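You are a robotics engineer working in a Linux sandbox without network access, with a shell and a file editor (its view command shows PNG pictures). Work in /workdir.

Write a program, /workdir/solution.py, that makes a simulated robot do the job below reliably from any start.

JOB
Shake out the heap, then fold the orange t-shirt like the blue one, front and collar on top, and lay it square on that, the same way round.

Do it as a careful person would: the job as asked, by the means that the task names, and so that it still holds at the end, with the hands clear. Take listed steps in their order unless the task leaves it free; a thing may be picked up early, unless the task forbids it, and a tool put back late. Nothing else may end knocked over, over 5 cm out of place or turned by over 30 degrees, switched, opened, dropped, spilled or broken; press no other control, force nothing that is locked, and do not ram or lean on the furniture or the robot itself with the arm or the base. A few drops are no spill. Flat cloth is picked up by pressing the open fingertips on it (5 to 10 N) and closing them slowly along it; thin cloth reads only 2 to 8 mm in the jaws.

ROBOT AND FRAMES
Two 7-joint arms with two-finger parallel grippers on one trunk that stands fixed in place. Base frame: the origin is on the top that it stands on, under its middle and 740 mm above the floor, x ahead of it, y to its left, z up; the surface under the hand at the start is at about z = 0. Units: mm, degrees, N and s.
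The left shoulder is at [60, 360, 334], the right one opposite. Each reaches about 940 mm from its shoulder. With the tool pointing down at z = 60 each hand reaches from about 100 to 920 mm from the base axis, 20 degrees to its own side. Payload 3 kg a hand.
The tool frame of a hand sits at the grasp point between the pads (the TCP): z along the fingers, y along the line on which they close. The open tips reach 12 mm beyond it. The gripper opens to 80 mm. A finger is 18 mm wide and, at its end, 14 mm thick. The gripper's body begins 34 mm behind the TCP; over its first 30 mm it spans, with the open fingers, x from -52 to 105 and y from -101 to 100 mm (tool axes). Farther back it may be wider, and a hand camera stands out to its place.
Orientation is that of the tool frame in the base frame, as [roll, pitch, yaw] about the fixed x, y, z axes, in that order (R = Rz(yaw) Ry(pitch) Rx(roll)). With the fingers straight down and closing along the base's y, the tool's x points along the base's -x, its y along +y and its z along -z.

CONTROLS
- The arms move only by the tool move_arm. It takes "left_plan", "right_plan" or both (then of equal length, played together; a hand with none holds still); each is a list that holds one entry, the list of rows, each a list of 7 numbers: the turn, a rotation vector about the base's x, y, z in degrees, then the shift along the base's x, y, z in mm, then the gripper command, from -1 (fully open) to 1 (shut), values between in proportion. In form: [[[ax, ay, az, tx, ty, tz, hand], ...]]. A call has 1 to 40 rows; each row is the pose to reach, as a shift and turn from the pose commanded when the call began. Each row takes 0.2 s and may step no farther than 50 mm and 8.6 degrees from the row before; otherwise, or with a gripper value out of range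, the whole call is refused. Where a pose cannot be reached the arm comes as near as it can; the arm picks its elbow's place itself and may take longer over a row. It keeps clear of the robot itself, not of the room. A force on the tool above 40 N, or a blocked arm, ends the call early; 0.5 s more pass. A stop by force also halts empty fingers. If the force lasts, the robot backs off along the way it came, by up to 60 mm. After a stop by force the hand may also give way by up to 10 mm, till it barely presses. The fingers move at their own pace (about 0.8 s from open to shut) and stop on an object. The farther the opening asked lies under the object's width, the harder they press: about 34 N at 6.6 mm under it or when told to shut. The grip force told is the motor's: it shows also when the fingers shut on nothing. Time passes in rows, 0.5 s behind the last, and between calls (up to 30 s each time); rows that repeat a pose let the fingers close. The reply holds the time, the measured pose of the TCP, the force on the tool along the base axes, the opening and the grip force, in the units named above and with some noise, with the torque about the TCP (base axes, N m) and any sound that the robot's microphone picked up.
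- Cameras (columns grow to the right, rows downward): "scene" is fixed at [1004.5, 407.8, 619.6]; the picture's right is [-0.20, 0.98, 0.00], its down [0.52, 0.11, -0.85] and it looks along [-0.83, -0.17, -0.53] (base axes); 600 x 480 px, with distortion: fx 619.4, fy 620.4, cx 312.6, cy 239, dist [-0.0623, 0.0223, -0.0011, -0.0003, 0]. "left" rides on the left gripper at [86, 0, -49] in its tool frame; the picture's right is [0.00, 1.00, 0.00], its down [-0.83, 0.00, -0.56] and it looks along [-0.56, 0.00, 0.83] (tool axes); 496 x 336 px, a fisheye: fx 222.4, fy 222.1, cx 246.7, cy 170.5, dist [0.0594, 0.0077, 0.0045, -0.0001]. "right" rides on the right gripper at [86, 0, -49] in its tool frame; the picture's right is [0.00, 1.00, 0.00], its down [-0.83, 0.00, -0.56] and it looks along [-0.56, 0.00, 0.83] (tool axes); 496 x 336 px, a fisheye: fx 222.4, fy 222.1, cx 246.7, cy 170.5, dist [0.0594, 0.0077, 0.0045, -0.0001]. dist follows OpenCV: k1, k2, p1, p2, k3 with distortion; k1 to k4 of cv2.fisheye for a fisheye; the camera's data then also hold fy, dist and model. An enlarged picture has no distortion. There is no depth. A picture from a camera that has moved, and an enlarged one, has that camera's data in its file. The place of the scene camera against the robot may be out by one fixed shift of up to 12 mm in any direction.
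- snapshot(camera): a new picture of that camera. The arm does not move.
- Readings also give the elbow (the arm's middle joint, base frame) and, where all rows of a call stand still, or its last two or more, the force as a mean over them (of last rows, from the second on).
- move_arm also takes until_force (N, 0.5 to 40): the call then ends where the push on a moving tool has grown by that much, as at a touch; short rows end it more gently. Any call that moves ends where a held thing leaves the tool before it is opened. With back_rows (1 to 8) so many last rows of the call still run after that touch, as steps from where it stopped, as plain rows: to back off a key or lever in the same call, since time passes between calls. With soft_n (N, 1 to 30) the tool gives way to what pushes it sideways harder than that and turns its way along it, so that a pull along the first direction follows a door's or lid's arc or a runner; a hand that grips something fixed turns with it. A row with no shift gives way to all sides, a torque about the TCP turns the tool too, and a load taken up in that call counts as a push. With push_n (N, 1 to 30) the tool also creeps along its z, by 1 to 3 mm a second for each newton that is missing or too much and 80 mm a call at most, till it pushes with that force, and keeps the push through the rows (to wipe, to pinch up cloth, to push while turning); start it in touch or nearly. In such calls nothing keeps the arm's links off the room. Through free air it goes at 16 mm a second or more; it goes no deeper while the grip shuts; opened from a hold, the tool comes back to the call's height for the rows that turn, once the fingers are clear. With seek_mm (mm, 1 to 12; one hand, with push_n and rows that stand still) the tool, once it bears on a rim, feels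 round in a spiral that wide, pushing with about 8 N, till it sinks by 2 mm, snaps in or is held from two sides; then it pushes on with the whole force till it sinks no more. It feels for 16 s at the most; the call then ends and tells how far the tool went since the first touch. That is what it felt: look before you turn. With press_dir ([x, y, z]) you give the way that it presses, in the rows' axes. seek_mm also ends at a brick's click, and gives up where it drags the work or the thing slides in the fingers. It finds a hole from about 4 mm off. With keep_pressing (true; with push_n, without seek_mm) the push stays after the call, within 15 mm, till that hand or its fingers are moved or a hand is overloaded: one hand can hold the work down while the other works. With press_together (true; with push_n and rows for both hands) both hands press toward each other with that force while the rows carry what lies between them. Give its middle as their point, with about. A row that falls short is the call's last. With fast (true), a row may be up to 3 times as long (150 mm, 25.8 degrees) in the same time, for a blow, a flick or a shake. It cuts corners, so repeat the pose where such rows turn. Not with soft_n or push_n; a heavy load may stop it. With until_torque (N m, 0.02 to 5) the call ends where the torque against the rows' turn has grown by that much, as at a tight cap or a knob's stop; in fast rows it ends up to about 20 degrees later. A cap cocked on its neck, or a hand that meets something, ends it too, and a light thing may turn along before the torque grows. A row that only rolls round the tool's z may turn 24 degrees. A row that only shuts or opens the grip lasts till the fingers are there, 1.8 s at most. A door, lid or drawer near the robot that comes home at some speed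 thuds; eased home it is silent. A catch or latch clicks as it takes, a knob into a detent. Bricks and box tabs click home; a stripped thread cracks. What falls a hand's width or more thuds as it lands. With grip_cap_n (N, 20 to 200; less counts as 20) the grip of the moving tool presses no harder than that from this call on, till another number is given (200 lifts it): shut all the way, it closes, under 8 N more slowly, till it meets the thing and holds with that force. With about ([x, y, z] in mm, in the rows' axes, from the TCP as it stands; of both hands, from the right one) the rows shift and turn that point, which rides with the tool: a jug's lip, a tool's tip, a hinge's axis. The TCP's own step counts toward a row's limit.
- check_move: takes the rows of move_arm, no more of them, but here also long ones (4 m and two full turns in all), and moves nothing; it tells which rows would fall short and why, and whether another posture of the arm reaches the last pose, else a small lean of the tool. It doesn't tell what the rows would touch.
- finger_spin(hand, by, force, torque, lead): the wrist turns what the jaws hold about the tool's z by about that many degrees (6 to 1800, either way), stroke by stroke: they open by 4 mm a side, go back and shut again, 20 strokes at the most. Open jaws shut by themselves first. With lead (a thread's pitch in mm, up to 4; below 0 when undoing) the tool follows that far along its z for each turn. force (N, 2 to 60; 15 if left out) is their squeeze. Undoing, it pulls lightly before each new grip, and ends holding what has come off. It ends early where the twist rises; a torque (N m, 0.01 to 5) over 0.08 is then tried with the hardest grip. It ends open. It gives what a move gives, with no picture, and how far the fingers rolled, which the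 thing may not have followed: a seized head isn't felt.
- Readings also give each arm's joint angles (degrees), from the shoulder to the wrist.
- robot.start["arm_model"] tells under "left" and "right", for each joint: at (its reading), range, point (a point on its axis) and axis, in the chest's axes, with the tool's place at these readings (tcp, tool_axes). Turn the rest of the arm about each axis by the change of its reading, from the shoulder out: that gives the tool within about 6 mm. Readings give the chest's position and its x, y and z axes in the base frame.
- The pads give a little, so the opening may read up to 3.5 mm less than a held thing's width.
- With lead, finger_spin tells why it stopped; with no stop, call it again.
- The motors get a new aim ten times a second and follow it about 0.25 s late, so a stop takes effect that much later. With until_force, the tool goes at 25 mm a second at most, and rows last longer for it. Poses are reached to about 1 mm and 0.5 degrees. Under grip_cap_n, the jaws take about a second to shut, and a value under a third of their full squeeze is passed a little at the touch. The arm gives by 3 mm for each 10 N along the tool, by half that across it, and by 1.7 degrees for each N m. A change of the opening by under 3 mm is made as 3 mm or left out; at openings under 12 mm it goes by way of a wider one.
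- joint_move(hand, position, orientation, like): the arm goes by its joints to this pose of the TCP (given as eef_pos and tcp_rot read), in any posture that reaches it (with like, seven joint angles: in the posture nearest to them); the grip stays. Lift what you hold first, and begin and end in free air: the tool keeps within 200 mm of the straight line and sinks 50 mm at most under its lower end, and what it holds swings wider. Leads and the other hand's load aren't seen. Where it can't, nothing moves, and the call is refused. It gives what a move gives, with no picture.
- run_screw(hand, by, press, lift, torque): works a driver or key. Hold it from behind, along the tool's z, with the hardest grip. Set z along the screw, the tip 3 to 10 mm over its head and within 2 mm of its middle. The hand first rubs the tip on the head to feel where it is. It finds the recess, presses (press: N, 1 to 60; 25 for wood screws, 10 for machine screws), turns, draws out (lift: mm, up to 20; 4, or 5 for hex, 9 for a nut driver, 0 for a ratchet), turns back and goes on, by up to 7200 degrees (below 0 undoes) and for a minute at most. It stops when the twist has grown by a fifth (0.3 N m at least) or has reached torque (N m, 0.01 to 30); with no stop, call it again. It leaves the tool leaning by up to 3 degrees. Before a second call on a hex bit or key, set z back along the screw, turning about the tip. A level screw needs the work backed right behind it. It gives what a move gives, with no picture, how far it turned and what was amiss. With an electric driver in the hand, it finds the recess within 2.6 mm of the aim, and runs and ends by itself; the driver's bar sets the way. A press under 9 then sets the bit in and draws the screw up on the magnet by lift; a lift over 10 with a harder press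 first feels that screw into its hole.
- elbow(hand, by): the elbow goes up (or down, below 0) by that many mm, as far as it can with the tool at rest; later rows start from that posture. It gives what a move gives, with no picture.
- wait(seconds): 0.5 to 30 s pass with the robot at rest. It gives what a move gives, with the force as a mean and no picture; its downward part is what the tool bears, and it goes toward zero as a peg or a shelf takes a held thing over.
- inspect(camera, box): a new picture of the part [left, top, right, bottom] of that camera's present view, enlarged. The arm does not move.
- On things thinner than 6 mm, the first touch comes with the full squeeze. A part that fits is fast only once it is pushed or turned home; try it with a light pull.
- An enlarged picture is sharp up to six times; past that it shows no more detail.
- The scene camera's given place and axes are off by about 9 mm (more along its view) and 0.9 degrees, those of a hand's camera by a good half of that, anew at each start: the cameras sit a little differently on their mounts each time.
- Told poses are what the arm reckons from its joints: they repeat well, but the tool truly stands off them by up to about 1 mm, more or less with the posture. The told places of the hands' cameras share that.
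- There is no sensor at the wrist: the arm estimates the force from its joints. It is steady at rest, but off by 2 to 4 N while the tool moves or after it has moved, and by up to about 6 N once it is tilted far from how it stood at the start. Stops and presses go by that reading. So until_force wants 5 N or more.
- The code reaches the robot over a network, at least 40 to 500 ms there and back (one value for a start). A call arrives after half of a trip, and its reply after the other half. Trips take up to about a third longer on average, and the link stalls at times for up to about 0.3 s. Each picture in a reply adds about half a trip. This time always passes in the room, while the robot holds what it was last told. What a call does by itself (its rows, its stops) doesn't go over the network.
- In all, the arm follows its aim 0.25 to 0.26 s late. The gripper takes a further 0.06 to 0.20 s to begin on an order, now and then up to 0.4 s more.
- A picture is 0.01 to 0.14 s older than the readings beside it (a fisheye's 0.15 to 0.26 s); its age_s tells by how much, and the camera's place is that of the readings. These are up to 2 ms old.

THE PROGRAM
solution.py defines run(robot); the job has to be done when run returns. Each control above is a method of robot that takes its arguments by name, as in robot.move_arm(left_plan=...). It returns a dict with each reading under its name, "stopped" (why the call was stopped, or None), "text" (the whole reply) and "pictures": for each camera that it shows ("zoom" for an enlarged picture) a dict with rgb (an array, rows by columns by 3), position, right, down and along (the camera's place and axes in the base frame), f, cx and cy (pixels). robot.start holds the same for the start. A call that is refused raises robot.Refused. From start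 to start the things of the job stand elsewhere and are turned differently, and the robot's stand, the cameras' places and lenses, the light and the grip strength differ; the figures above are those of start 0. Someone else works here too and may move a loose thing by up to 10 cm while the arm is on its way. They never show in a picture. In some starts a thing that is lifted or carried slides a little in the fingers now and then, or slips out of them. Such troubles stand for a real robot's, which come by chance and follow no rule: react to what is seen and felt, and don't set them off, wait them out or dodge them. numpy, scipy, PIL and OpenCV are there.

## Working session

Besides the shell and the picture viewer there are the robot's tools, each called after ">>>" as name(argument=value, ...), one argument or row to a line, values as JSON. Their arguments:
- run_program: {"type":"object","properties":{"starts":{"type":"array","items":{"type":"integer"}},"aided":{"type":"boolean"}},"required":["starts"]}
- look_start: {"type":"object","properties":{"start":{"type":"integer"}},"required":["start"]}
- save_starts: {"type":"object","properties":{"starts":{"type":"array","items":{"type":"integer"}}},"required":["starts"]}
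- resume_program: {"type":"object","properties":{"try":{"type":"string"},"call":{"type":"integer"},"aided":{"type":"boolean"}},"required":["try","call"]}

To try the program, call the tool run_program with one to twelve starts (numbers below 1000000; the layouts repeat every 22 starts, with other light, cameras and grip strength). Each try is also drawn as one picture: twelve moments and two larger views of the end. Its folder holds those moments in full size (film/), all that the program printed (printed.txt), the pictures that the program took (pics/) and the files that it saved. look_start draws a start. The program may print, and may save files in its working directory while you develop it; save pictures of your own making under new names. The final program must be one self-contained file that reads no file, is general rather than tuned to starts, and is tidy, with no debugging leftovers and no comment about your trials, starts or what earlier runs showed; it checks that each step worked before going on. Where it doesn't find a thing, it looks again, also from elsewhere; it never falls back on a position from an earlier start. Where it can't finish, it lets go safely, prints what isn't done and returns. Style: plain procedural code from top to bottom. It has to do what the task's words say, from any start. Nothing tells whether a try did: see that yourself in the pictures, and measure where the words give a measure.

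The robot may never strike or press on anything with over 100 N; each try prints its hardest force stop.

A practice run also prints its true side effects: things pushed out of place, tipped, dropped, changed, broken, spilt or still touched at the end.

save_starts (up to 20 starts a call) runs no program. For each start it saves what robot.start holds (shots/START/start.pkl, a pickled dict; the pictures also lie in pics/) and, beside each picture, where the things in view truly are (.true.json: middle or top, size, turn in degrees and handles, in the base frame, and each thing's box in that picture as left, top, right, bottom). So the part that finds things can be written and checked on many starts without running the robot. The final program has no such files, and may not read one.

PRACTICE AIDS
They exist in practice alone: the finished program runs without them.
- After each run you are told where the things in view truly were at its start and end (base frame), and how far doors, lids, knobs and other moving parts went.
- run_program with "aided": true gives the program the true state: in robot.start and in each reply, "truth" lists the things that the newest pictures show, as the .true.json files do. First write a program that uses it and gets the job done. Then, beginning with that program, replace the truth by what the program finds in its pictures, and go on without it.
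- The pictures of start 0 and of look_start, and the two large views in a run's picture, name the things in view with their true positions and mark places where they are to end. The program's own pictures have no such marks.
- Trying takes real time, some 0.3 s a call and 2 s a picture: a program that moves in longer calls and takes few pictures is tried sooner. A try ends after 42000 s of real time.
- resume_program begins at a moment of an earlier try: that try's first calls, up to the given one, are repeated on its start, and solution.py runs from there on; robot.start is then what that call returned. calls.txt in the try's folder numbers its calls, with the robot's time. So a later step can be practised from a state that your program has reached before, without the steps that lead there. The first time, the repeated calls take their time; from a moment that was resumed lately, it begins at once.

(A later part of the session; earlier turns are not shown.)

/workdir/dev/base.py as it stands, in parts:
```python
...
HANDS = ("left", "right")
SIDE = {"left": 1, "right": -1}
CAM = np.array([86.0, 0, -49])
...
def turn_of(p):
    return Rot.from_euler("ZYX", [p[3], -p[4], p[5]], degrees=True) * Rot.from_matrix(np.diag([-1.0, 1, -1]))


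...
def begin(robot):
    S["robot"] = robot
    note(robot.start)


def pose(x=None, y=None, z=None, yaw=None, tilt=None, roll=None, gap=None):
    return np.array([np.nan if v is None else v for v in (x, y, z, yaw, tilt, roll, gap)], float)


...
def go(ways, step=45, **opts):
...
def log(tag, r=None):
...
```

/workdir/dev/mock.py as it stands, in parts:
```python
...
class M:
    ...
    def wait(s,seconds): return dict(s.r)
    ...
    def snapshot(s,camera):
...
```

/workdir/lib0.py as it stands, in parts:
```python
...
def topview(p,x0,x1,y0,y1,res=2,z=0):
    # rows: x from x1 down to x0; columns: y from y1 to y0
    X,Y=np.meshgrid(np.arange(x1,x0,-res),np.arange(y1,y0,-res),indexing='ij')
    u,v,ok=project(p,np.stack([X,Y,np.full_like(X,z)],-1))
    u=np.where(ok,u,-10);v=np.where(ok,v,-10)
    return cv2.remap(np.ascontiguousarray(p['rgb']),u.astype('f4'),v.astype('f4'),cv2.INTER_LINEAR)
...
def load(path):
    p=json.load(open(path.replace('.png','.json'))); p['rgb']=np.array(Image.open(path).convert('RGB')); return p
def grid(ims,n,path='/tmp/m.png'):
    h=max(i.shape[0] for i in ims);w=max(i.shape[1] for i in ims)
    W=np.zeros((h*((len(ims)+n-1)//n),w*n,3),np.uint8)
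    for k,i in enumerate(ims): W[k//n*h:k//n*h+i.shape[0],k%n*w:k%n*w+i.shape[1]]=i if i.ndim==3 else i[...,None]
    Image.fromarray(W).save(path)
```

>>> run_program(
  starts=[10,32,54,76,98,120,142,164,186,208,230,252],
  aided=true,
)

```text
start 10: the program crashed; ended at 64 s after 36 calls; force stops 0; side effects: none; picture: runs/006_start10/film.png
truly, at the start (base frame, mm): orange t-shirt middle [363.0, 434.0, 33.0], its own corners (two of the hem, then the upper outer ends) [[416.0, 344.0, 3.0], [404.0, 433.0, 1.0], [422.0, 515.0, 4.0], [277.0, 381.0, 1.0]], the middle of its top edge [305.0, 517.0, 11.0], 23% lying open; folded blue t-shirt middle [584.0, 299.0, 30.0], turned 175.0 degrees; folded yellow t-shirt middle [589.0, 294.0, 10.0], turned 172.0 degrees
truly, at the end (base frame, mm): orange t-shirt middle [564.0, -170.0, 8.0], its own corners (two of the hem, then the upper outer ends) [[538.0, -119.0, 2.0], [729.0, 4.0, 5.0], [438.0, -12.0, 2.0], [608.0, -381.0, 4.0]], the middle of its top edge [439.0, -250.0, 2.0], 62% lying open; folded blue t-shirt middle [584.0, 299.0, 30.0], turned 175.0 degrees; folded yellow t-shirt middle [589.0, 294.0, 10.0], turned 172.0 degrees
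solution.py:165: RuntimeWarning: Mean of empty slice.
  d = unit(P[np.linalg.norm(P - t, axis=1) < 45].mean(0) - t)
  ret = um.true_divide(
solution.py:158: RuntimeWarning: invalid value encountered in cast
  i, j = ((np.array(p) - XY[0, 0]) / 2).astype(int)
Traceback (most recent call last):
  File "solution.py", line 245, in run
    two(P, t, Q[np.argmax(np.linalg.norm(Q - t, axis=1))] if len(Q) else e, "d")
    ~~~^^^^^^^^^^^^^^^^^^^^^^^^^^^^^^^^^^^^^^^^^^^^^^^^^^^^^^^^^^^^^^^^^^^^^^^^^
  File "solution.py", line 194, in two
    pinch({"left": tip(P, a), "right": tip(P, b)})
    ~~~~~^^^^^^^^^^^^^^^^^^^^^^^^^^^^^^^^^^^^^^^^^
  File "solution.py", line 178, in pinch
    mark([p for p, d in spots.values()])
    ~~~~^^^^^^^^^^^^^^^^^^^^^^^^^^^^^^^^
  File "solution.py", line 159, in mark
    cv2.circle(im, (int(j), int(i)), 3, (255, 255, 0), -1)
    ~~~~~~~~~~^^^^^^^^^^^^^^^^^^^^^^^^^^^^^^^^^^^^^^^^^^^^
cv2.error: OpenCV(4.12.0) :-1: error: (-5:Bad argument) in function 'circle'
> Overload resolution failed:
>  - Can't parse 'center'. Sequence item with index 0 has a wrong type
>  - Can't parse 'center'. Sequence item with index 0 has a wrong type

start 32: the program crashed; ended at 71 s after 36 calls; force stops 0; side effects: none; picture: runs/006_start32/film.png
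truly, at the start (base frame, mm): orange t-shirt middle [363.0, 434.0, 33.0], its own corners (two of the hem, then the upper outer ends) [[416.0, 344.0, 3.0], [404.0, 433.0, 1.0], [422.0, 515.0, 4.0], [277.0, 381.0, 1.0]], the middle of its top edge [305.0, 517.0, 11.0], 23% lying open; folded blue t-shirt middle [584.0, 299.0, 30.0], turned 175.0 degrees; folded yellow t-shirt middle [589.0, 294.0, 10.0], turned 172.0 degrees
truly, at the end (base frame, mm): orange t-shirt middle [423.0, 153.0, 19.0], its own corners (two of the hem, then the upper outer ends) [[426.0, 139.0, 1.0], [333.0, 87.0, 51.0], [636.0, 158.0, 14.0], [398.0, 186.0, 1.0]], the middle of its top edge [438.0, 163.0, 12.0], 34% lying open; folded blue t-shirt middle [584.0, 299.0, 30.0], turned 175.0 degrees; folded yellow t-shirt middle [589.0, 294.0, 10.0], turned 172.0 degrees
solution.py:165: RuntimeWarning: Mean of empty slice.
  d = unit(P[np.linalg.norm(P - t, axis=1) < 45].mean(0) - t)
  ret = um.true_divide(
solution.py:158: RuntimeWarning: invalid value encountered in cast
  i, j = ((np.array(p) - XY[0, 0]) / 2).astype(int)
Traceback (most recent call last):
  File "solution.py", line 245, in run
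    two(P, t, Q[np.argmax(np.linalg.norm(Q - t, axis=1))] if len(Q) else e, "d")
    ~~~^^^^^^^^^^^^^^^^^^^^^^^^^^^^^^^^^^^^^^^^^^^^^^^^^^^^^^^^^^^^^^^^^^^^^^^^^
  File "solution.py", line 194, in two
    pinch({"left": tip(P, a), "right": tip(P, b)})
    ~~~~~^^^^^^^^^^^^^^^^^^^^^^^^^^^^^^^^^^^^^^^^^
  File "solution.py", line 178, in pinch
    mark([p for p, d in spots.values()])
    ~~~~^^^^^^^^^^^^^^^^^^^^^^^^^^^^^^^^
  File "solution.py", line 159, in mark
    cv2.circle(im, (int(j), int(i)), 3, (255, 255, 0), -1)
    ~~~~~~~~~~^^^^^^^^^^^^^^^^^^^^^^^^^^^^^^^^^^^^^^^^^^^^
cv2.error: OpenCV(4.12.0) :-1: error: (-5:Bad argument) in function 'circle'
> Overload resolution failed:
>  - Can't parse 'center'. Sequence item with index 0 has a wrong type
>  - Can't parse 'center'. Sequence item with index 0 has a wrong type

start 54: the program ran to its end; ended at 84 s after 53 calls; force stops 0; side effects: none; picture: runs/006_start54/film.png
truly, at the start (base frame, mm): orange t-shirt middle [363.0, 434.0, 33.0], its own corners (two of the hem, then the upper outer ends) [[416.0, 344.0, 3.0], [404.0, 433.0, 1.0], [422.0, 515.0, 4.0], [277.0, 381.0, 1.0]], the middle of its top edge [305.0, 517.0, 11.0], 23% lying open; folded blue t-shirt middle [584.0, 299.0, 30.0], turned 175.0 degrees; folded yellow t-shirt middle [589.0, 294.0, 10.0], turned 172.0 degrees
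truly, at the end (base frame, mm): orange t-shirt middle [462.0, 78.0, 16.0], its own corners (two of the hem, then the upper outer ends) [[359.0, 5.0, 2.0], [388.0, 164.0, 8.0], [636.0, 129.0, 5.0], [407.0, 79.0, 1.0]], the middle of its top edge [499.0, 123.0, 22.0], 34% lying open; folded blue t-shirt middle [584.0, 299.0, 30.0], turned 175.0 degrees; folded yellow t-shirt middle [589.0, 294.0, 10.0], turned 172.0 degrees

start 76: the program ran to its end; ended at 99 s after 49 calls; force stops 0; side effects: none; picture: runs/006_start76/film.png
truly, at the start (base frame, mm): orange t-shirt middle [363.0, 434.0, 33.0], its own corners (two of the hem, then the upper outer ends) [[416.0, 344.0, 3.0], [404.0, 433.0, 1.0], [422.0, 515.0, 4.0], [277.0, 381.0, 1.0]], the middle of its top edge [305.0, 517.0, 11.0], 23% lying open; folded blue t-shirt middle [584.0, 299.0, 30.0], turned 175.0 degrees; folded yellow t-shirt middle [589.0, 294.0, 10.0], turned 172.0 degrees
truly, at the end (base frame, mm): orange t-shirt middle [570.0, -59.0, 10.0], its own corners (two of the hem, then the upper outer ends) [[592.0, -294.0, 6.0], [530.0, -128.0, 32.0], [609.0, 136.0, 6.0], [456.0, -127.0, 1.0]], the middle of its top edge [607.0, -32.0, 1.0], 43% lying open; folded blue t-shirt middle [584.0, 299.0, 30.0], turned 175.0 degrees; folded yellow t-shirt middle [589.0, 294.0, 10.0], turned 172.0 degrees

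start 98: the program ran to its end; ended at 83 s after 50 calls; force stops 0; side effects: none; picture: runs/006_start98/film.png
truly, at the start (base frame, mm): orange t-shirt middle [363.0, 434.0, 33.0], its own corners (two of the hem, then the upper outer ends) [[416.0, 344.0, 3.0], [404.0, 433.0, 1.0], [422.0, 515.0, 4.0], [277.0, 381.0, 1.0]], the middle of its top edge [305.0, 517.0, 11.0], 23% lying open; folded blue t-shirt middle [584.0, 299.0, 30.0], turned 175.0 degrees; folded yellow t-shirt middle [589.0, 294.0, 10.0], turned 172.0 degrees
truly, at the end (base frame, mm): orange t-shirt middle [586.0, -45.0, 12.0], its own corners (two of the hem, then the upper outer ends) [[492.0, -68.0, 2.0], [537.0, 79.0, 2.0], [496.0, 50.0, 1.0], [627.0, -265.0, 14.0]], the middle of its top edge [500.0, -79.0, 8.0], 41% lying open; folded blue t-shirt middle [584.0, 299.0, 30.0], turned 175.0 degrees; folded yellow t-shirt middle [589.0, 294.0, 10.0], turned 172.0 degrees

start 120: the program ran to its end; ended at 81 s after 50 calls; force stops 0; side effects: none; picture: runs/006_start120/film.png
truly, at the start (base frame, mm): orange t-shirt middle [363.0, 434.0, 33.0], its own corners (two of the hem, then the upper outer ends) [[416.0, 344.0, 3.0], [404.0, 433.0, 1.0], [422.0, 515.0, 4.0], [277.0, 381.0, 1.0]], the middle of its top edge [305.0, 517.0, 11.0], 23% lying open; folded blue t-shirt middle [584.0, 299.0, 30.0], turned 175.0 degrees; folded yellow t-shirt middle [589.0, 294.0, 10.0], turned 172.0 degrees
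truly, at the end (base frame, mm): orange t-shirt middle [573.0, -32.0, 14.0], its own corners (two of the hem, then the upper outer ends) [[602.0, -226.0, 2.0], [580.0, -114.0, 15.0], [628.0, 98.0, 20.0], [438.0, -111.0, 1.0]], the middle of its top edge [623.0, 8.0, 4.0], 40% lying open; folded blue t-shirt middle [584.0, 299.0, 30.0], turned 175.0 degrees; folded yellow t-shirt middle [589.0, 294.0, 10.0], turned 172.0 degrees

start 142: the program crashed; ended at 72 s after 36 calls; force stops 1, the hardest at 57 N; side effects: none; picture: runs/006_start142/film.png
truly, at the start (base frame, mm): orange t-shirt middle [363.0, 434.0, 33.0], its own corners (two of the hem, then the upper outer ends) [[416.0, 344.0, 3.0], [404.0, 433.0, 1.0], [422.0, 515.0, 4.0], [277.0, 381.0, 1.0]], the middle of its top edge [305.0, 517.0, 11.0], 23% lying open; folded blue t-shirt middle [584.0, 299.0, 30.0], turned 175.0 degrees; folded yellow t-shirt middle [589.0, 294.0, 10.0], turned 172.0 degrees
truly, at the end (base frame, mm): orange t-shirt middle [453.0, -44.0, 9.0], its own corners (two of the hem, then the upper outer ends) [[426.0, 20.0, 13.0], [357.0, 155.0, 7.0], [519.0, 120.0, 1.0], [441.0, -288.0, 6.0]], the middle of its top edge [485.0, -110.0, 2.0], 60% lying open; folded blue t-shirt middle [584.0, 299.0, 30.0], turned 175.0 degrees; folded yellow t-shirt middle [589.0, 294.0, 10.0], turned 172.0 degrees
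solution.py:165: RuntimeWarning: Mean of empty slice.
  d = unit(P[np.linalg.norm(P - t, axis=1) < 45].mean(0) - t)
  ret = um.true_divide(
solution.py:158: RuntimeWarning: invalid value encountered in cast
  i, j = ((np.array(p) - XY[0, 0]) / 2).astype(int)
Traceback (most recent call last):
  File "solution.py", line 245, in run
    two(P, t, Q[np.argmax(np.linalg.norm(Q - t, axis=1))] if len(Q) else e, "d")
    ~~~^^^^^^^^^^^^^^^^^^^^^^^^^^^^^^^^^^^^^^^^^^^^^^^^^^^^^^^^^^^^^^^^^^^^^^^^^
  File "solution.py", line 194, in two
    pinch({"left": tip(P, a), "right": tip(P, b)})
    ~~~~~^^^^^^^^^^^^^^^^^^^^^^^^^^^^^^^^^^^^^^^^^
  File "solution.py", line 178, in pinch
    mark([p for p, d in spots.values()])
    ~~~~^^^^^^^^^^^^^^^^^^^^^^^^^^^^^^^^
  File "solution.py", line 159, in mark
    cv2.circle(im, (int(j), int(i)), 3, (255, 255, 0), -1)
    ~~~~~~~~~~^^^^^^^^^^^^^^^^^^^^^^^^^^^^^^^^^^^^^^^^^^^^
cv2.error: OpenCV(4.12.0) :-1: error: (-5:Bad argument) in function 'circle'
> Overload resolution failed:
>  - Can't parse 'center'. Sequence item with index 0 has a wrong type
>  - Can't parse 'center'. Sequence item with index 0 has a wrong type

start 164: the program ran to its end; ended at 106 s after 49 calls; force stops 0; side effects: none; picture: runs/006_start164/film.png
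truly, at the start (base frame, mm): orange t-shirt middle [363.0, 434.0, 33.0], its own corners (two of the hem, then the upper outer ends) [[416.0, 344.0, 3.0], [404.0, 433.0, 1.0], [422.0, 515.0, 4.0], [277.0, 381.0, 1.0]], the middle of its top edge [305.0, 517.0, 11.0], 23% lying open; folded blue t-shirt middle [584.0, 299.0, 30.0], turned 175.0 degrees; folded yellow t-shirt middle [589.0, 294.0, 10.0], turned 172.0 degrees
truly, at the end (base frame, mm): orange t-shirt middle [562.0, -60.0, 9.0], its own corners (two of the hem, then the upper outer ends) [[597.0, -302.0, 2.0], [526.0, -152.0, 7.0], [632.0, 110.0, 9.0], [468.0, -95.0, 1.0]], the middle of its top edge [534.0, 78.0, 2.0], 55% lying open; folded blue t-shirt middle [584.0, 299.0, 30.0], turned 175.0 degrees; folded yellow t-shirt middle [589.0, 294.0, 10.0], turned 172.0 degrees

start 186: the program ran to its end; ended at 106 s after 53 calls; force stops 0; side effects: none; picture: runs/006_start186/film.png
truly, at the start (base frame, mm): orange t-shirt middle [363.0, 434.0, 33.0], its own corners (two of the hem, then the upper outer ends) [[416.0, 344.0, 3.0], [404.0, 433.0, 1.0], [422.0, 515.0, 4.0], [277.0, 381.0, 1.0]], the middle of its top edge [305.0, 517.0, 11.0], 23% lying open; folded blue t-shirt middle [584.0, 299.0, 30.0], turned 175.0 degrees; folded yellow t-shirt middle [589.0, 294.0, 10.0], turned 172.0 degrees
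truly, at the end (base frame, mm): orange t-shirt middle [454.0, 72.0, 14.0], its own corners (two of the hem, then the upper outer ends) [[291.0, 53.0, 2.0], [405.0, 94.0, 20.0], [607.0, 83.0, 7.0], [365.0, 119.0, 1.0]], the middle of its top edge [492.0, 120.0, 19.0], 36% lying open; folded blue t-shirt middle [584.0, 299.0, 30.0], turned 175.0 degrees; folded yellow t-shirt middle [589.0, 294.0, 10.0], turned 172.0 degrees

start 208: the program ran to its end; ended at 119 s after 51 calls; force stops 0; side effects: none; picture: runs/006_start208/film.png
truly, at the start (base frame, mm): orange t-shirt middle [363.0, 434.0, 33.0], its own corners (two of the hem, then the upper outer ends) [[416.0, 344.0, 3.0], [404.0, 433.0, 1.0], [422.0, 515.0, 4.0], [277.0, 381.0, 1.0]], the middle of its top edge [305.0, 517.0, 11.0], 23% lying open; folded blue t-shirt middle [584.0, 299.0, 30.0], turned 175.0 degrees; folded yellow t-shirt middle [589.0, 294.0, 10.0], turned 172.0 degrees
truly, at the end (base frame, mm): orange t-shirt middle [571.0, -86.0, 11.0], its own corners (two of the hem, then the upper outer ends) [[592.0, -286.0, 39.0], [530.0, -143.0, 8.0], [607.0, 106.0, 1.0], [419.0, -134.0, 4.0]], the middle of its top edge [552.0, 44.0, 2.0], 49% lying open; folded blue t-shirt middle [584.0, 299.0, 30.0], turned 175.0 degrees; folded yellow t-shirt middle [589.0, 294.0, 10.0], turned 172.0 degrees

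start 230: the program crashed; ended at 72 s after 36 calls; force stops 0; side effects: none; picture: runs/006_start230/film.png
truly, at the start (base frame, mm): orange t-shirt middle [363.0, 434.0, 33.0], its own corners (two of the hem, then the upper outer ends) [[416.0, 344.0, 3.0], [404.0, 433.0, 1.0], [422.0, 515.0, 4.0], [277.0, 381.0, 1.0]], the middle of its top edge [305.0, 517.0, 11.0], 23% lying open; folded blue t-shirt middle [584.0, 299.0, 30.0], turned 175.0 degrees; folded yellow t-shirt middle [589.0, 294.0, 10.0], turned 172.0 degrees
truly, at the end (base frame, mm): orange t-shirt middle [567.0, -42.0, 7.0], its own corners (two of the hem, then the upper outer ends) [[534.0, -32.0, 2.0], [638.0, 154.0, 2.0], [401.0, 24.0, 1.0], [622.0, -104.0, 26.0]], the middle of its top edge [493.0, -184.0, 2.0], 62% lying open; folded blue t-shirt middle [584.0, 299.0, 30.0], turned 175.0 degrees; folded yellow t-shirt middle [589.0, 294.0, 10.0], turned 172.0 degrees
solution.py:165: RuntimeWarning: Mean of empty slice.
  d = unit(P[np.linalg.norm(P - t, axis=1) < 45].mean(0) - t)
  ret = um.true_divide(
solution.py:158: RuntimeWarning: invalid value encountered in cast
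  i, j = ((np.array(p) - XY[0, 0]) / 2).astype(int)
Traceback (most recent call last):
  File "solution.py", line 245, in run
    two(P, t, Q[np.argmax(np.linalg.norm(Q - t, axis=1))] if len(Q) else e, "d")
    ~~~^^^^^^^^^^^^^^^^^^^^^^^^^^^^^^^^^^^^^^^^^^^^^^^^^^^^^^^^^^^^^^^^^^^^^^^^^
  File "solution.py", line 194, in two
    pinch({"left": tip(P, a), "right": tip(P, b)})
    ~~~~~^^^^^^^^^^^^^^^^^^^^^^^^^^^^^^^^^^^^^^^^^
  File "solution.py", line 178, in pinch
    mark([p for p, d in spots.values()])
    ~~~~^^^^^^^^^^^^^^^^^^^^^^^^^^^^^^^^
  File "solution.py", line 159, in mark
    cv2.circle(im, (int(j), int(i)), 3, (255, 255, 0), -1)
    ~~~~~~~~~~^^^^^^^^^^^^^^^^^^^^^^^^^^^^^^^^^^^^^^^^^^^^
cv2.error: OpenCV(4.12.0) :-1: error: (-5:Bad argument) in function 'circle'
> Overload resolution failed:
>  - Can't parse 'center'. Sequence item with index 0 has a wrong type
>  - Can't parse 'center'. Sequence item with index 0 has a wrong type

start 252: the program crashed; ended at 81 s after 36 calls; force stops 0; side effects: none; picture: runs/006_start252/film.png
truly, at the start (base frame, mm): orange t-shirt middle [363.0, 434.0, 33.0], its own corners (two of the hem, then the upper outer ends) [[416.0, 344.0, 3.0], [404.0, 433.0, 1.0], [422.0, 515.0, 4.0], [277.0, 381.0, 1.0]], the middle of its top edge [305.0, 517.0, 11.0], 23% lying open; folded blue t-shirt middle [584.0, 299.0, 30.0], turned 175.0 degrees; folded yellow t-shirt middle [589.0, 294.0, 10.0], turned 172.0 degrees
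truly, at the end (base frame, mm): orange t-shirt middle [439.0, 159.0, 20.0], its own corners (two of the hem, then the upper outer ends) [[481.0, 126.0, 2.0], [357.0, 96.0, 2.0], [635.0, 144.0, 8.0], [383.0, 183.0, 1.0]], the middle of its top edge [435.0, 113.0, 26.0], 28% lying open; folded blue t-shirt middle [584.0, 299.0, 30.0], turned 175.0 degrees; folded yellow t-shirt middle [589.0, 294.0, 10.0], turned 172.0 degrees
solution.py:165: RuntimeWarning: Mean of empty slice.
  d = unit(P[np.linalg.norm(P - t, axis=1) < 45].mean(0) - t)
  ret = um.true_divide(
solution.py:158: RuntimeWarning: invalid value encountered in cast
  i, j = ((np.array(p) - XY[0, 0]) / 2).astype(int)
Traceback (most recent call last):
  File "solution.py", line 245, in run
    two(P, t, Q[np.argmax(np.linalg.norm(Q - t, axis=1))] if len(Q) else e, "d")
    ~~~^^^^^^^^^^^^^^^^^^^^^^^^^^^^^^^^^^^^^^^^^^^^^^^^^^^^^^^^^^^^^^^^^^^^^^^^^
  File "solution.py", line 194, in two
    pinch({"left": tip(P, a), "right": tip(P, b)})
    ~~~~~^^^^^^^^^^^^^^^^^^^^^^^^^^^^^^^^^^^^^^^^^
  File "solution.py", line 178, in pinch
    mark([p for p, d in spots.values()])
    ~~~~^^^^^^^^^^^^^^^^^^^^^^^^^^^^^^^^
  File "solution.py", line 159, in mark
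    cv2.circle(im, (int(j), int(i)), 3, (255, 255, 0), -1)
    ~~~~~~~~~~^^^^^^^^^^^^^^^^^^^^^^^^^^^^^^^^^^^^^^^^^^^^
cv2.error: OpenCV(4.12.0) :-1: error: (-5:Bad argument) in function 'circle'
> Overload resolution failed:
>  - Can't parse 'center'. Sequence item with index 0 has a wrong type
>  - Can't parse 'center'. Sequence item with index 0 has a wrong type
```

```bash
cd /workdir; python3 -c "
from lib0 import *
import os
ims=[]
for t in 'abcd':
  for s in [10,32,54,76,98,120,142,164,186,208,230,252]:
    f=f'runs/006_start{s}/v_{t}.png'
    im=np.array(Image.open(f))[50:350,40:360] if os.path.exists(f) else np.zeros((300,320,3),'u1')
    im=im.copy();cv2.putText(im,f'{s}{t}',(5,20),0,.6,(255,255,255),2); ims.append(im)
ims=[ims[t*12+s] for g in (0,6) for t in (0,1,2,3) for s in range(g,g+6)]
grid(ims[:24],6); grid(ims[24:],6,'/tmp/m2.png')
"; grep -v own runs/006_start76/log.txt | cut -c1-175; grep -h OFF runs/006_*/log.txt | cut -c1-330; for s in 10 54 164 208; do tail -2 runs/006_start$s/log.txt | head -1 | cut -c1-40; done
```

```text
variant 3 along 1 inset 20 slow 0
[start] t=0.0 real=0 l:[416, 519, 373, 0, 0] op 80.1 F [0.0, 0.0, 0.0] r:[479, 73, 362, 0, 0] op 80.1 F [0.0, 0.0, 0.0]
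[a] t=17.3 real=259 l:[420, 420, 381, -60, 0] op 80.1 F [0.0, -0.1, -1.1] r:[443, 43, 392, 45, -22] op 80.1 F [0.2, -0.4, 0.4]
[pinched] t=24.0 real=338 l:[420, 420, 380, -60, 0] op 80.1 F [0.5, 0.0, -0.7] r:[366, -80, 16, -18, 0] op 2.0 F [-4.1, 1.0, 5.6]
[hang] t=28.6 real=398 l:[420, 420, 379, -60, 0] op 80.1 F [-0.5, -0.5, -0.6] r:[400, 120, 538, 70, 35] op 2.0 F [-0.3, -2.4, 1.5]
[b] t=37.2 real=447 l:[420, 420, 380, -60, 0] op 80.1 F [0.1, 0.0, -0.3] r:[474, -27, 393, 45, -22] op 79.7 F [-0.5, -1.5, 0.2]
[pinched] t=43.5 real=482 l:[510, 97, 16, -8, 0] op 4.8 F [-0.1, -4.2, 6.3] r:[426, -284, 16, -22, 0] op 3.4 F [0.9, 3.1, 6.5]
[lifted d0=390] t=46.3 real=517 l:[399, 89, 447, -89, 15] op 4.4 F [0.3, -0.2, 0.8] r:[398, -288, 447, 90, 15] op 3.1 F [-0.3, 0.5, -1.0]
[stretch d=390 f=-2.2] t=47.3 real=528 l:[400, 94, 449, -90, 15] op 4.4 F [0.0, -2.1, 0.7] r:[401, -295, 450, 90, 15] op 3.1 F [-0.3, 3.1, -1.0]
[stretch d=405 f=-4.1] t=48.3 real=539 l:[400, 102, 450, -90, 15] op 4.4 F [-0.4, -4.2, 0.6] r:[399, -301, 450, 90, 15] op 3.1 F [-0.2, 4.7, -0.5]
[stretch d=420 f=-7.8] t=49.4 real=550 l:[400, 109, 450, -90, 15] op 4.4 F [-0.6, -7.5, 0.2] r:[400, -309, 450, 90, 15] op 3.1 F [-0.1, 8.7, -0.5]
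[shaken] t=52.2 real=582 l:[400, 101, 450, -90, 15] op 4.4 F [0.3, -4.3, 1.2] r:[401, -301, 450, 90, 15] op 3.1 F [-1.6, 3.3, 1.1]
[c] t=65.2 real=681 l:[420, 420, 380, -60, 0] op 80.1 F [-0.1, -0.1, -0.1] r:[502, -56, 392, 45, -22] op 80.1 F [0.2, -1.4, -1.9]
[pinched] t=72.8 real=720 l:[630, 105, 16, -62, 0] op 4.2 F [0.6, -1.0, 6.0] r:[407, -101, 15, 90, 0] op 3.2 F [0.4, -3.3, 6.7]
[lifted d0=304] t=75.3 real=747 l:[399, 46, 446, -90, 14] op 4.2 F [0.5, 0.5, 0.5] r:[399, -245, 446, 90, 15] op 3.2 F [-0.5, 0.2, -1.8]
[stretch d=304 f=-0.3] t=76.3 real=756 l:[400, 52, 450, -90, 15] op 4.2 F [-0.4, -0.2, 0.4] r:[401, -252, 451, 90, 15] op 3.2 F [0.0, 0.2, -2.0]
[stretch d=319 f=0.1] t=77.4 real=765 l:[401, 59, 450, -90, 15] op 4.2 F [-0.1, -0.1, 1.7] r:[400, -259, 450, 90, 15] op 3.2 F [-1.2, -0.7, -1.1]
[stretch d=334 f=-0.3] t=78.5 real=776 l:[399, 68, 450, -90, 15] op 4.2 F [-0.1, -0.8, 1.2] r:[400, -267, 450, 90, 15] op 3.2 F [-1.2, -0.4, -0.4]
[stretch d=349 f=-1.2] t=79.5 real=785 l:[400, 74, 450, -90, 15] op 4.2 F [0.2, -1.3, 1.0] r:[400, -275, 451, 90, 15] op 3.2 F [-2.6, 0.9, -0.8]
[stretch d=364 f=-3.3] t=80.6 real=795 l:[400, 82, 449, -90, 15] op 4.2 F [-0.6, -3.2, 1.1] r:[400, -282, 449, 90, 15] op 3.2 F [-2.4, 3.1, 1.2]
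[stretch d=379 f=-5.5] t=81.7 real=805 l:[400, 89, 450, -90, 15] op 4.2 F [-0.2, -4.8, 0.3] r:[400, -288, 450, 90, 15] op 3.2 F [-1.9, 5.8, -0.7]
[stretch d=394 f=-7.6] t=82.8 real=815 l:[399, 97, 450, -90, 15] op 4.2 F [-0.7, -7.2, 1.2] r:[401, -296, 450, 90, 15] op 3.2 F [-2.0, 7.6, 1.0]
[shaken] t=85.6 real=840 l:[401, 88, 450, -90, 15] op 4.2 F [-0.4, -3.4, 1.1] r:[399, -288, 451, 90, 15] op 3.2 F [0.5, 1.2, 0.3]
[d] t=97.5 real=897 l:[420, 420, 380, -60, 0] op 79.6 F [0.1, 0.9, -0.3] r:[503, -56, 393, 45, -22] op 79.7 F [-0.2, -1.9, 0.8]
  OFF left [356. 140.  13. -67.   0.  -0.   0.] [356. 141.  24. -67.   0.  -0.   0.] stopped in row 7 (left hand): the force on the tool passed its limit at 57 N (the readings are from after the stop); the commanded pose is now the measured one [9.5, 22.8, 15.2, 153.5, -53.9, 7.2, 10.2] ["left joints allow a turn about the tool'
  OFF left [400. 103. 450. -90.  15.   0.   0.] [400. 101. 450. -90.  15.   0.   0.] stopped in row 1 (right hand): the held thing left the tool; the commanded pose is now the measured one [34.4, -29.6, -2.0, 133.3, 12.4, 68.4, -60.9] ["left joints allow a turn about the tool's z of: [210.0, -220.0]", "right joints allow a turn 
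  OFF left [400. 108. 450. -90.  15.   0.   0.] [400. 108. 450. -90.  15.   0.   0.] stopped in row 1 (right hand): the held thing left the tool; the commanded pose is now the measured one [34.3, -30.1, -2.3, 133.7, 12.4, 68.5, -61.3] ["left joints allow a turn about the tool's z of: [210.0, -220.0]", "right joints allow a turn 
  OFF left [400. 132. 450. -90.  14.   0.   0.] [400. 131. 450. -90.  15.  -0.   0.] stopped in row 1 (right hand): the held thing left the tool; the commanded pose is now the measured one [7.1, -33.4, 16.9, 133.9, 23.6, 74.2, -74.0] ["left joints allow a turn about the tool's z of: [210.0, -230.0]", "right joints allow a turn a
  OFF left [422. 110. 353. -54.   9.   0.   0.] [400. 104. 450. -90.  15.   0.   0.] stopped in row 7 (right hand): the held thing left the tool; the commanded pose is now the measured one [1.2, -27.9, 29.9, 142.1, 21.1, 55.8, -35.9] ["left joints allow a turn about the tool's z of: [190.0, -180.0]", "right joints allow a turn a
[c] t=62.9 real=572 l:[421, 420, 382, -6
[d] t=84.0 real=839 l:[420, 420, 381, -6
[d] t=105.6 real=946 l:[420, 420, 380, -
[d] t=117.2 real=1062 l:[420, 419, 380, 
```

View /tmp/m.png

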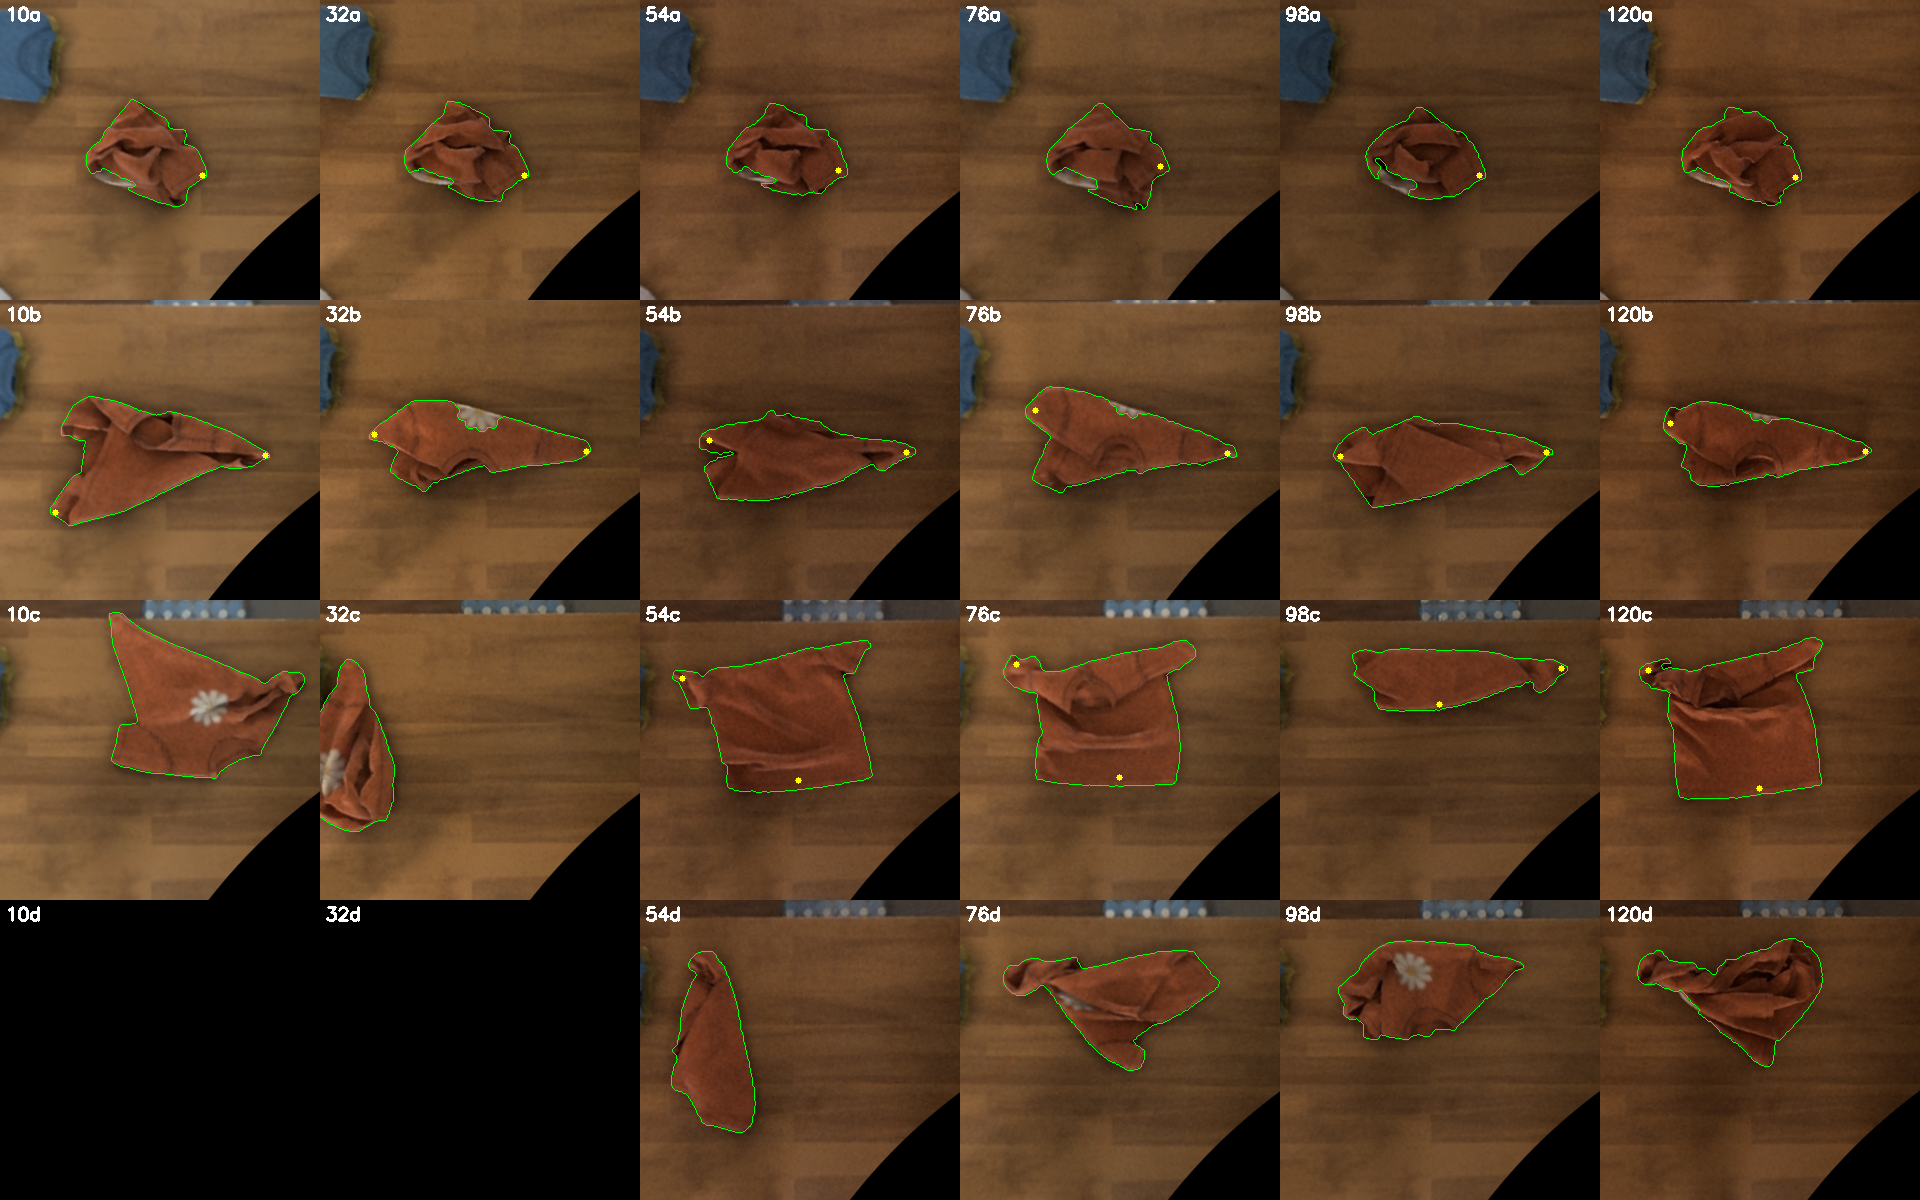

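View /tmp/m2.png

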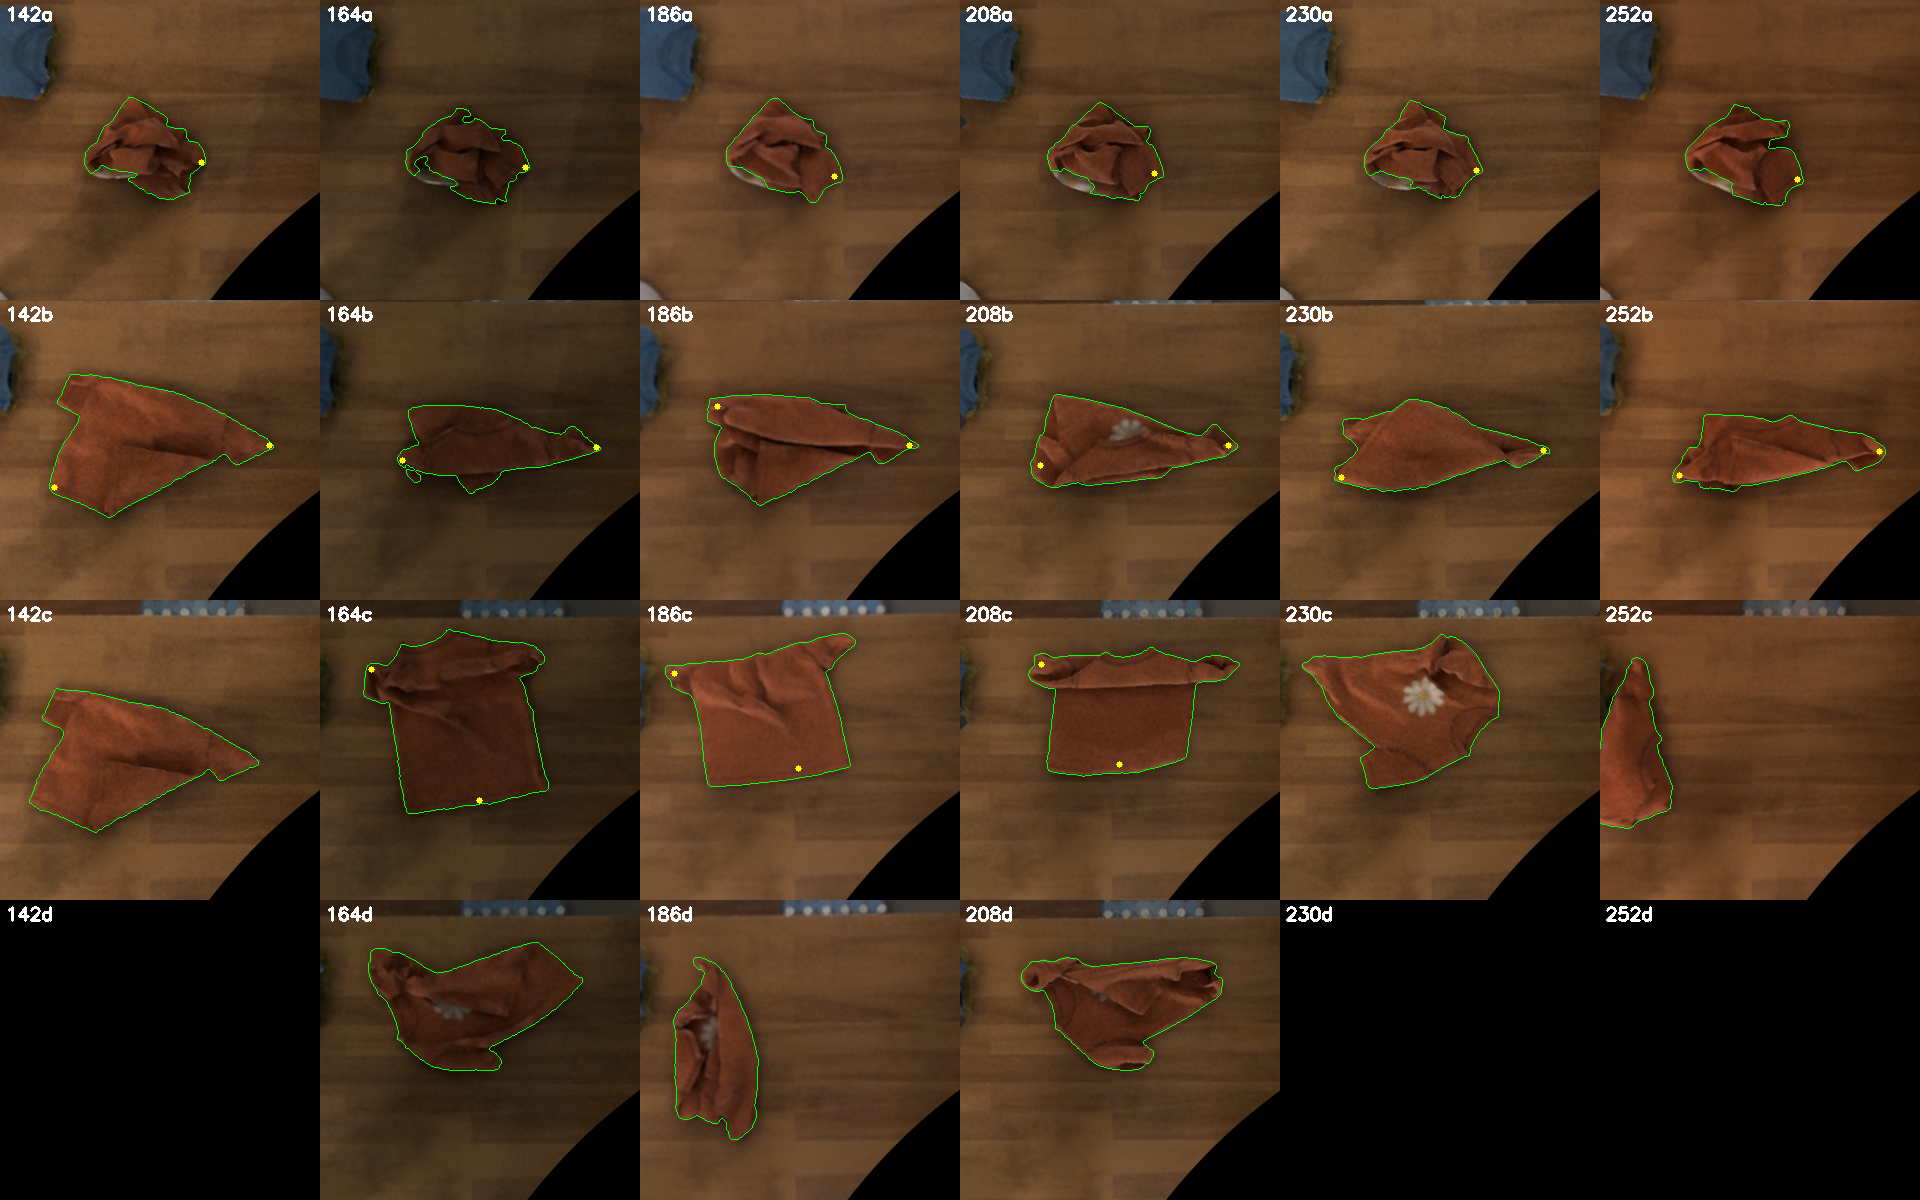

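```bash
cd /workdir; for s in 10 142 164 230 186; do grep -A1 '^\[c\]' runs/006_start$s/log.txt | tail -1; done; for s in 32 54 186 252; do echo $s; grep -B7 OFF runs/006_start$s/log.txt | grep -v -e own -e OFF | cut -c1-150; done; python3 -c "
from lib0 import *
import glob
ims=[]
for s in [10,230,164,186]:
    f=sorted(glob.glob(f'runs/006_start{s}/pics/*zoom.png'))[2]
    im=topview(load(f),280,780,-350,150,1,3)
    for k in range(0,500,50): im[k,::4]=255; im[::4,k]=255
    ims.append(im)
grid(ims,4)
"
```

```text
     own [[538, -119, 2], [729, 4, 5], [438, -12, 2], [608, -381, 4]] neck [439, -250, 2] open 0.62 top 39.0
     own [[426, 20, 13], [357, 155, 7], [519, 120, 1], [441, -288, 6]] neck [485, -110, 2] open 0.6 top 29.0
     own [[386, -235, 12], [339, 43, 8], [634, 118, 3], [650, -224, 10]] neck [677, 7, 3] open 0.79 top 39.0
     own [[534, -32, 2], [638, 154, 2], [401, 24, 1], [622, -104, 26]] neck [493, -184, 2] open 0.62 top 36.0
     own [[423, -196, 2], [386, 88, 4], [594, 149, 1], [675, -199, 11]] neck [559, -46, 2] open 0.64 top 29.0
32
[hang] t=29.4 real=399 l:[421, 419, 380, -60, 0] op 80.0 F [-0.3, -0.5, -0.4] r:[399, 120, 538, 70, 35] op 1.2 F [1.0, 0.4, 2.4]
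[b] t=38.4 real=453 l:[420, 420, 380, -60, 0] op 80.0 F [0.4, 0.6, -0.2] r:[474, -26, 391, 45, -22] op 79.7 F [0.2, 0.7, -1.2]
[pinched] t=48.3 real=521 l:[461, 140, 17, 4, 0] op 4.7 F [-2.0, -0.4, 5.5] r:[428, -282, 15, -10, 0] op 1.6 F [-1.2, 1.1, 6.5]
54
186
[stretch d=357 f=-2.1] t=91.9 real=885 l:[400, 79, 449, -90, 15] op 5.1 F [0.3, -1.2, 0.0] r:[400, -278, 450, 90, 15] op 4.2 F [0.6, 4.0, 3.0]
[stretch d=372 f=-4.3] t=92.8 real=892 l:[400, 85, 451, -90, 15] op 5.1 F [-0.8, -4.6, -1.4] r:[400, -285, 450, 90, 15] op 4.2 F [0.7, 5.1, 0.5]
[stretch d=387 f=-5.5] t=93.8 real=899 l:[400, 92, 449, -90, 15] op 5.1 F [-1.0, -6.6, -0.5] r:[401, -292, 451, 90, 15] op 4.2 F [-1.4, 5.4, 1.6]
[stretch d=402 f=0.6] t=95.0 real=909 l:[400, 103, 450, -90, 15] op 4.9 F [-1.1, 0.2, -0.2] r:[400, -303, 450, 90, 15] op 0.0 F [0.6, 0.0, 1.4]
252
[stretch d=416 f=-3.0] t=66.5 real=747 l:[400, 108, 451, -90, 15] op 4.5 F [0.0, -3.9, -1.4] r:[400, -308, 450, 90, 15] op 3.1 F [0.2, 3.1, -1.3]
[stretch d=431 f=-4.1] t=67.2 real=753 l:[400, 115, 450, -90, 15] op 4.5 F [-0.1, -5.6, -1.5] r:[400, -315, 450, 90, 15] op 3.1 F [0.5, 3.8, -1.1]
[stretch d=446 f=-4.0] t=68.0 real=759 l:[400, 124, 450, -90, 15] op 4.5 F [0.4, -5.2, -0.3] r:[400, -324, 450, 90, 15] op 2.8 F [1.0, 4.0, -1.8]
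```

View /tmp/m.png

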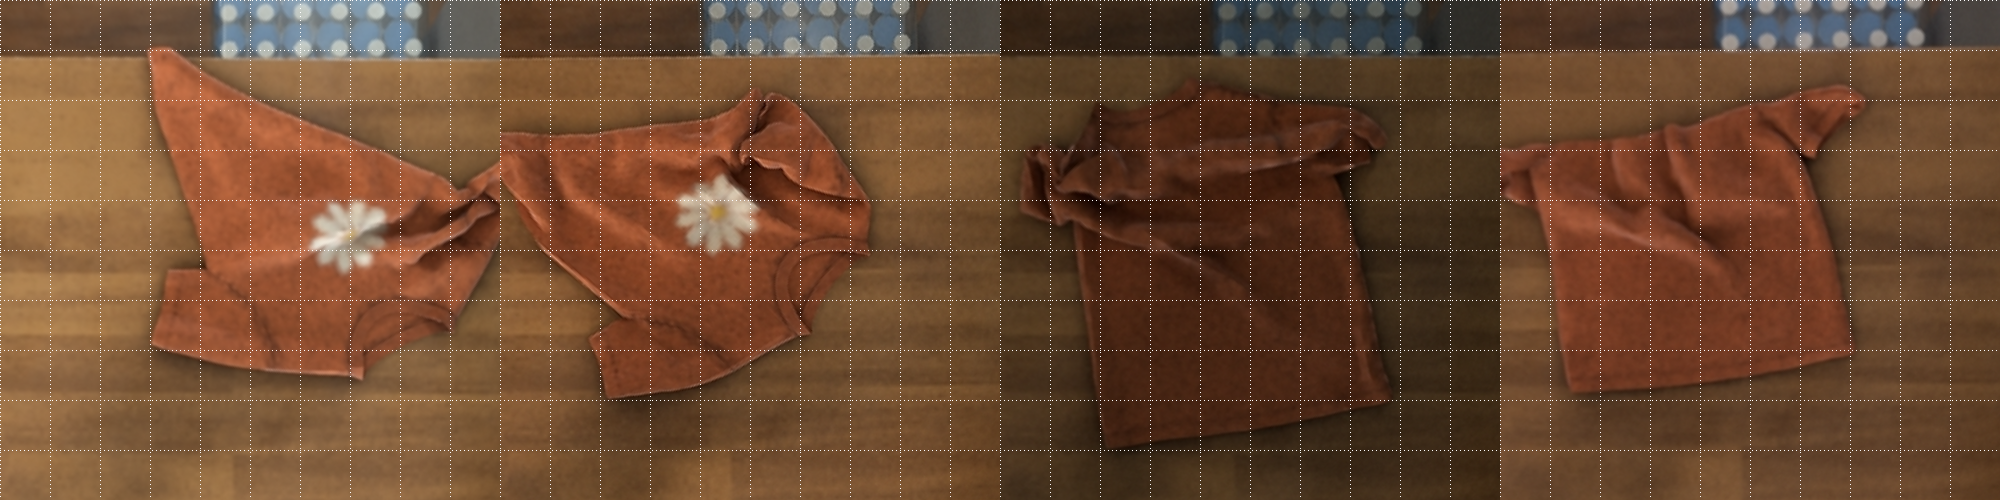

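```bash
cd /workdir
cat > dev/e4.py <<'E'
def eye(h, xyz, yaw, tilt=-22):
    p = pose(0, 0, 0, yaw, tilt, 0, 80)
    p[:3] = np.array(xyz) - turn_of(p).apply(CAM)
    return p


def run(robot):
    begin(robot)
    for x, y, z, yaw, tilt in [(400, 200, 620, 0, -22), (430, 400, 500, -80, -22), (520, 230, 520, -165, -30)]:
        go({h: [eye(h, (x, y * SIDE[h], z), yaw * SIDE[h], tilt)] for h in HANDS}, 100)
        robot.wait(seconds=0.5)
        for h in HANDS:
            robot.snapshot(camera=h)
E
cat dev/base.py dev/e4.py > solution.py; for i in 1 10 3; do python3 dev/mock.py $i; done
```

```text
(no output)
```

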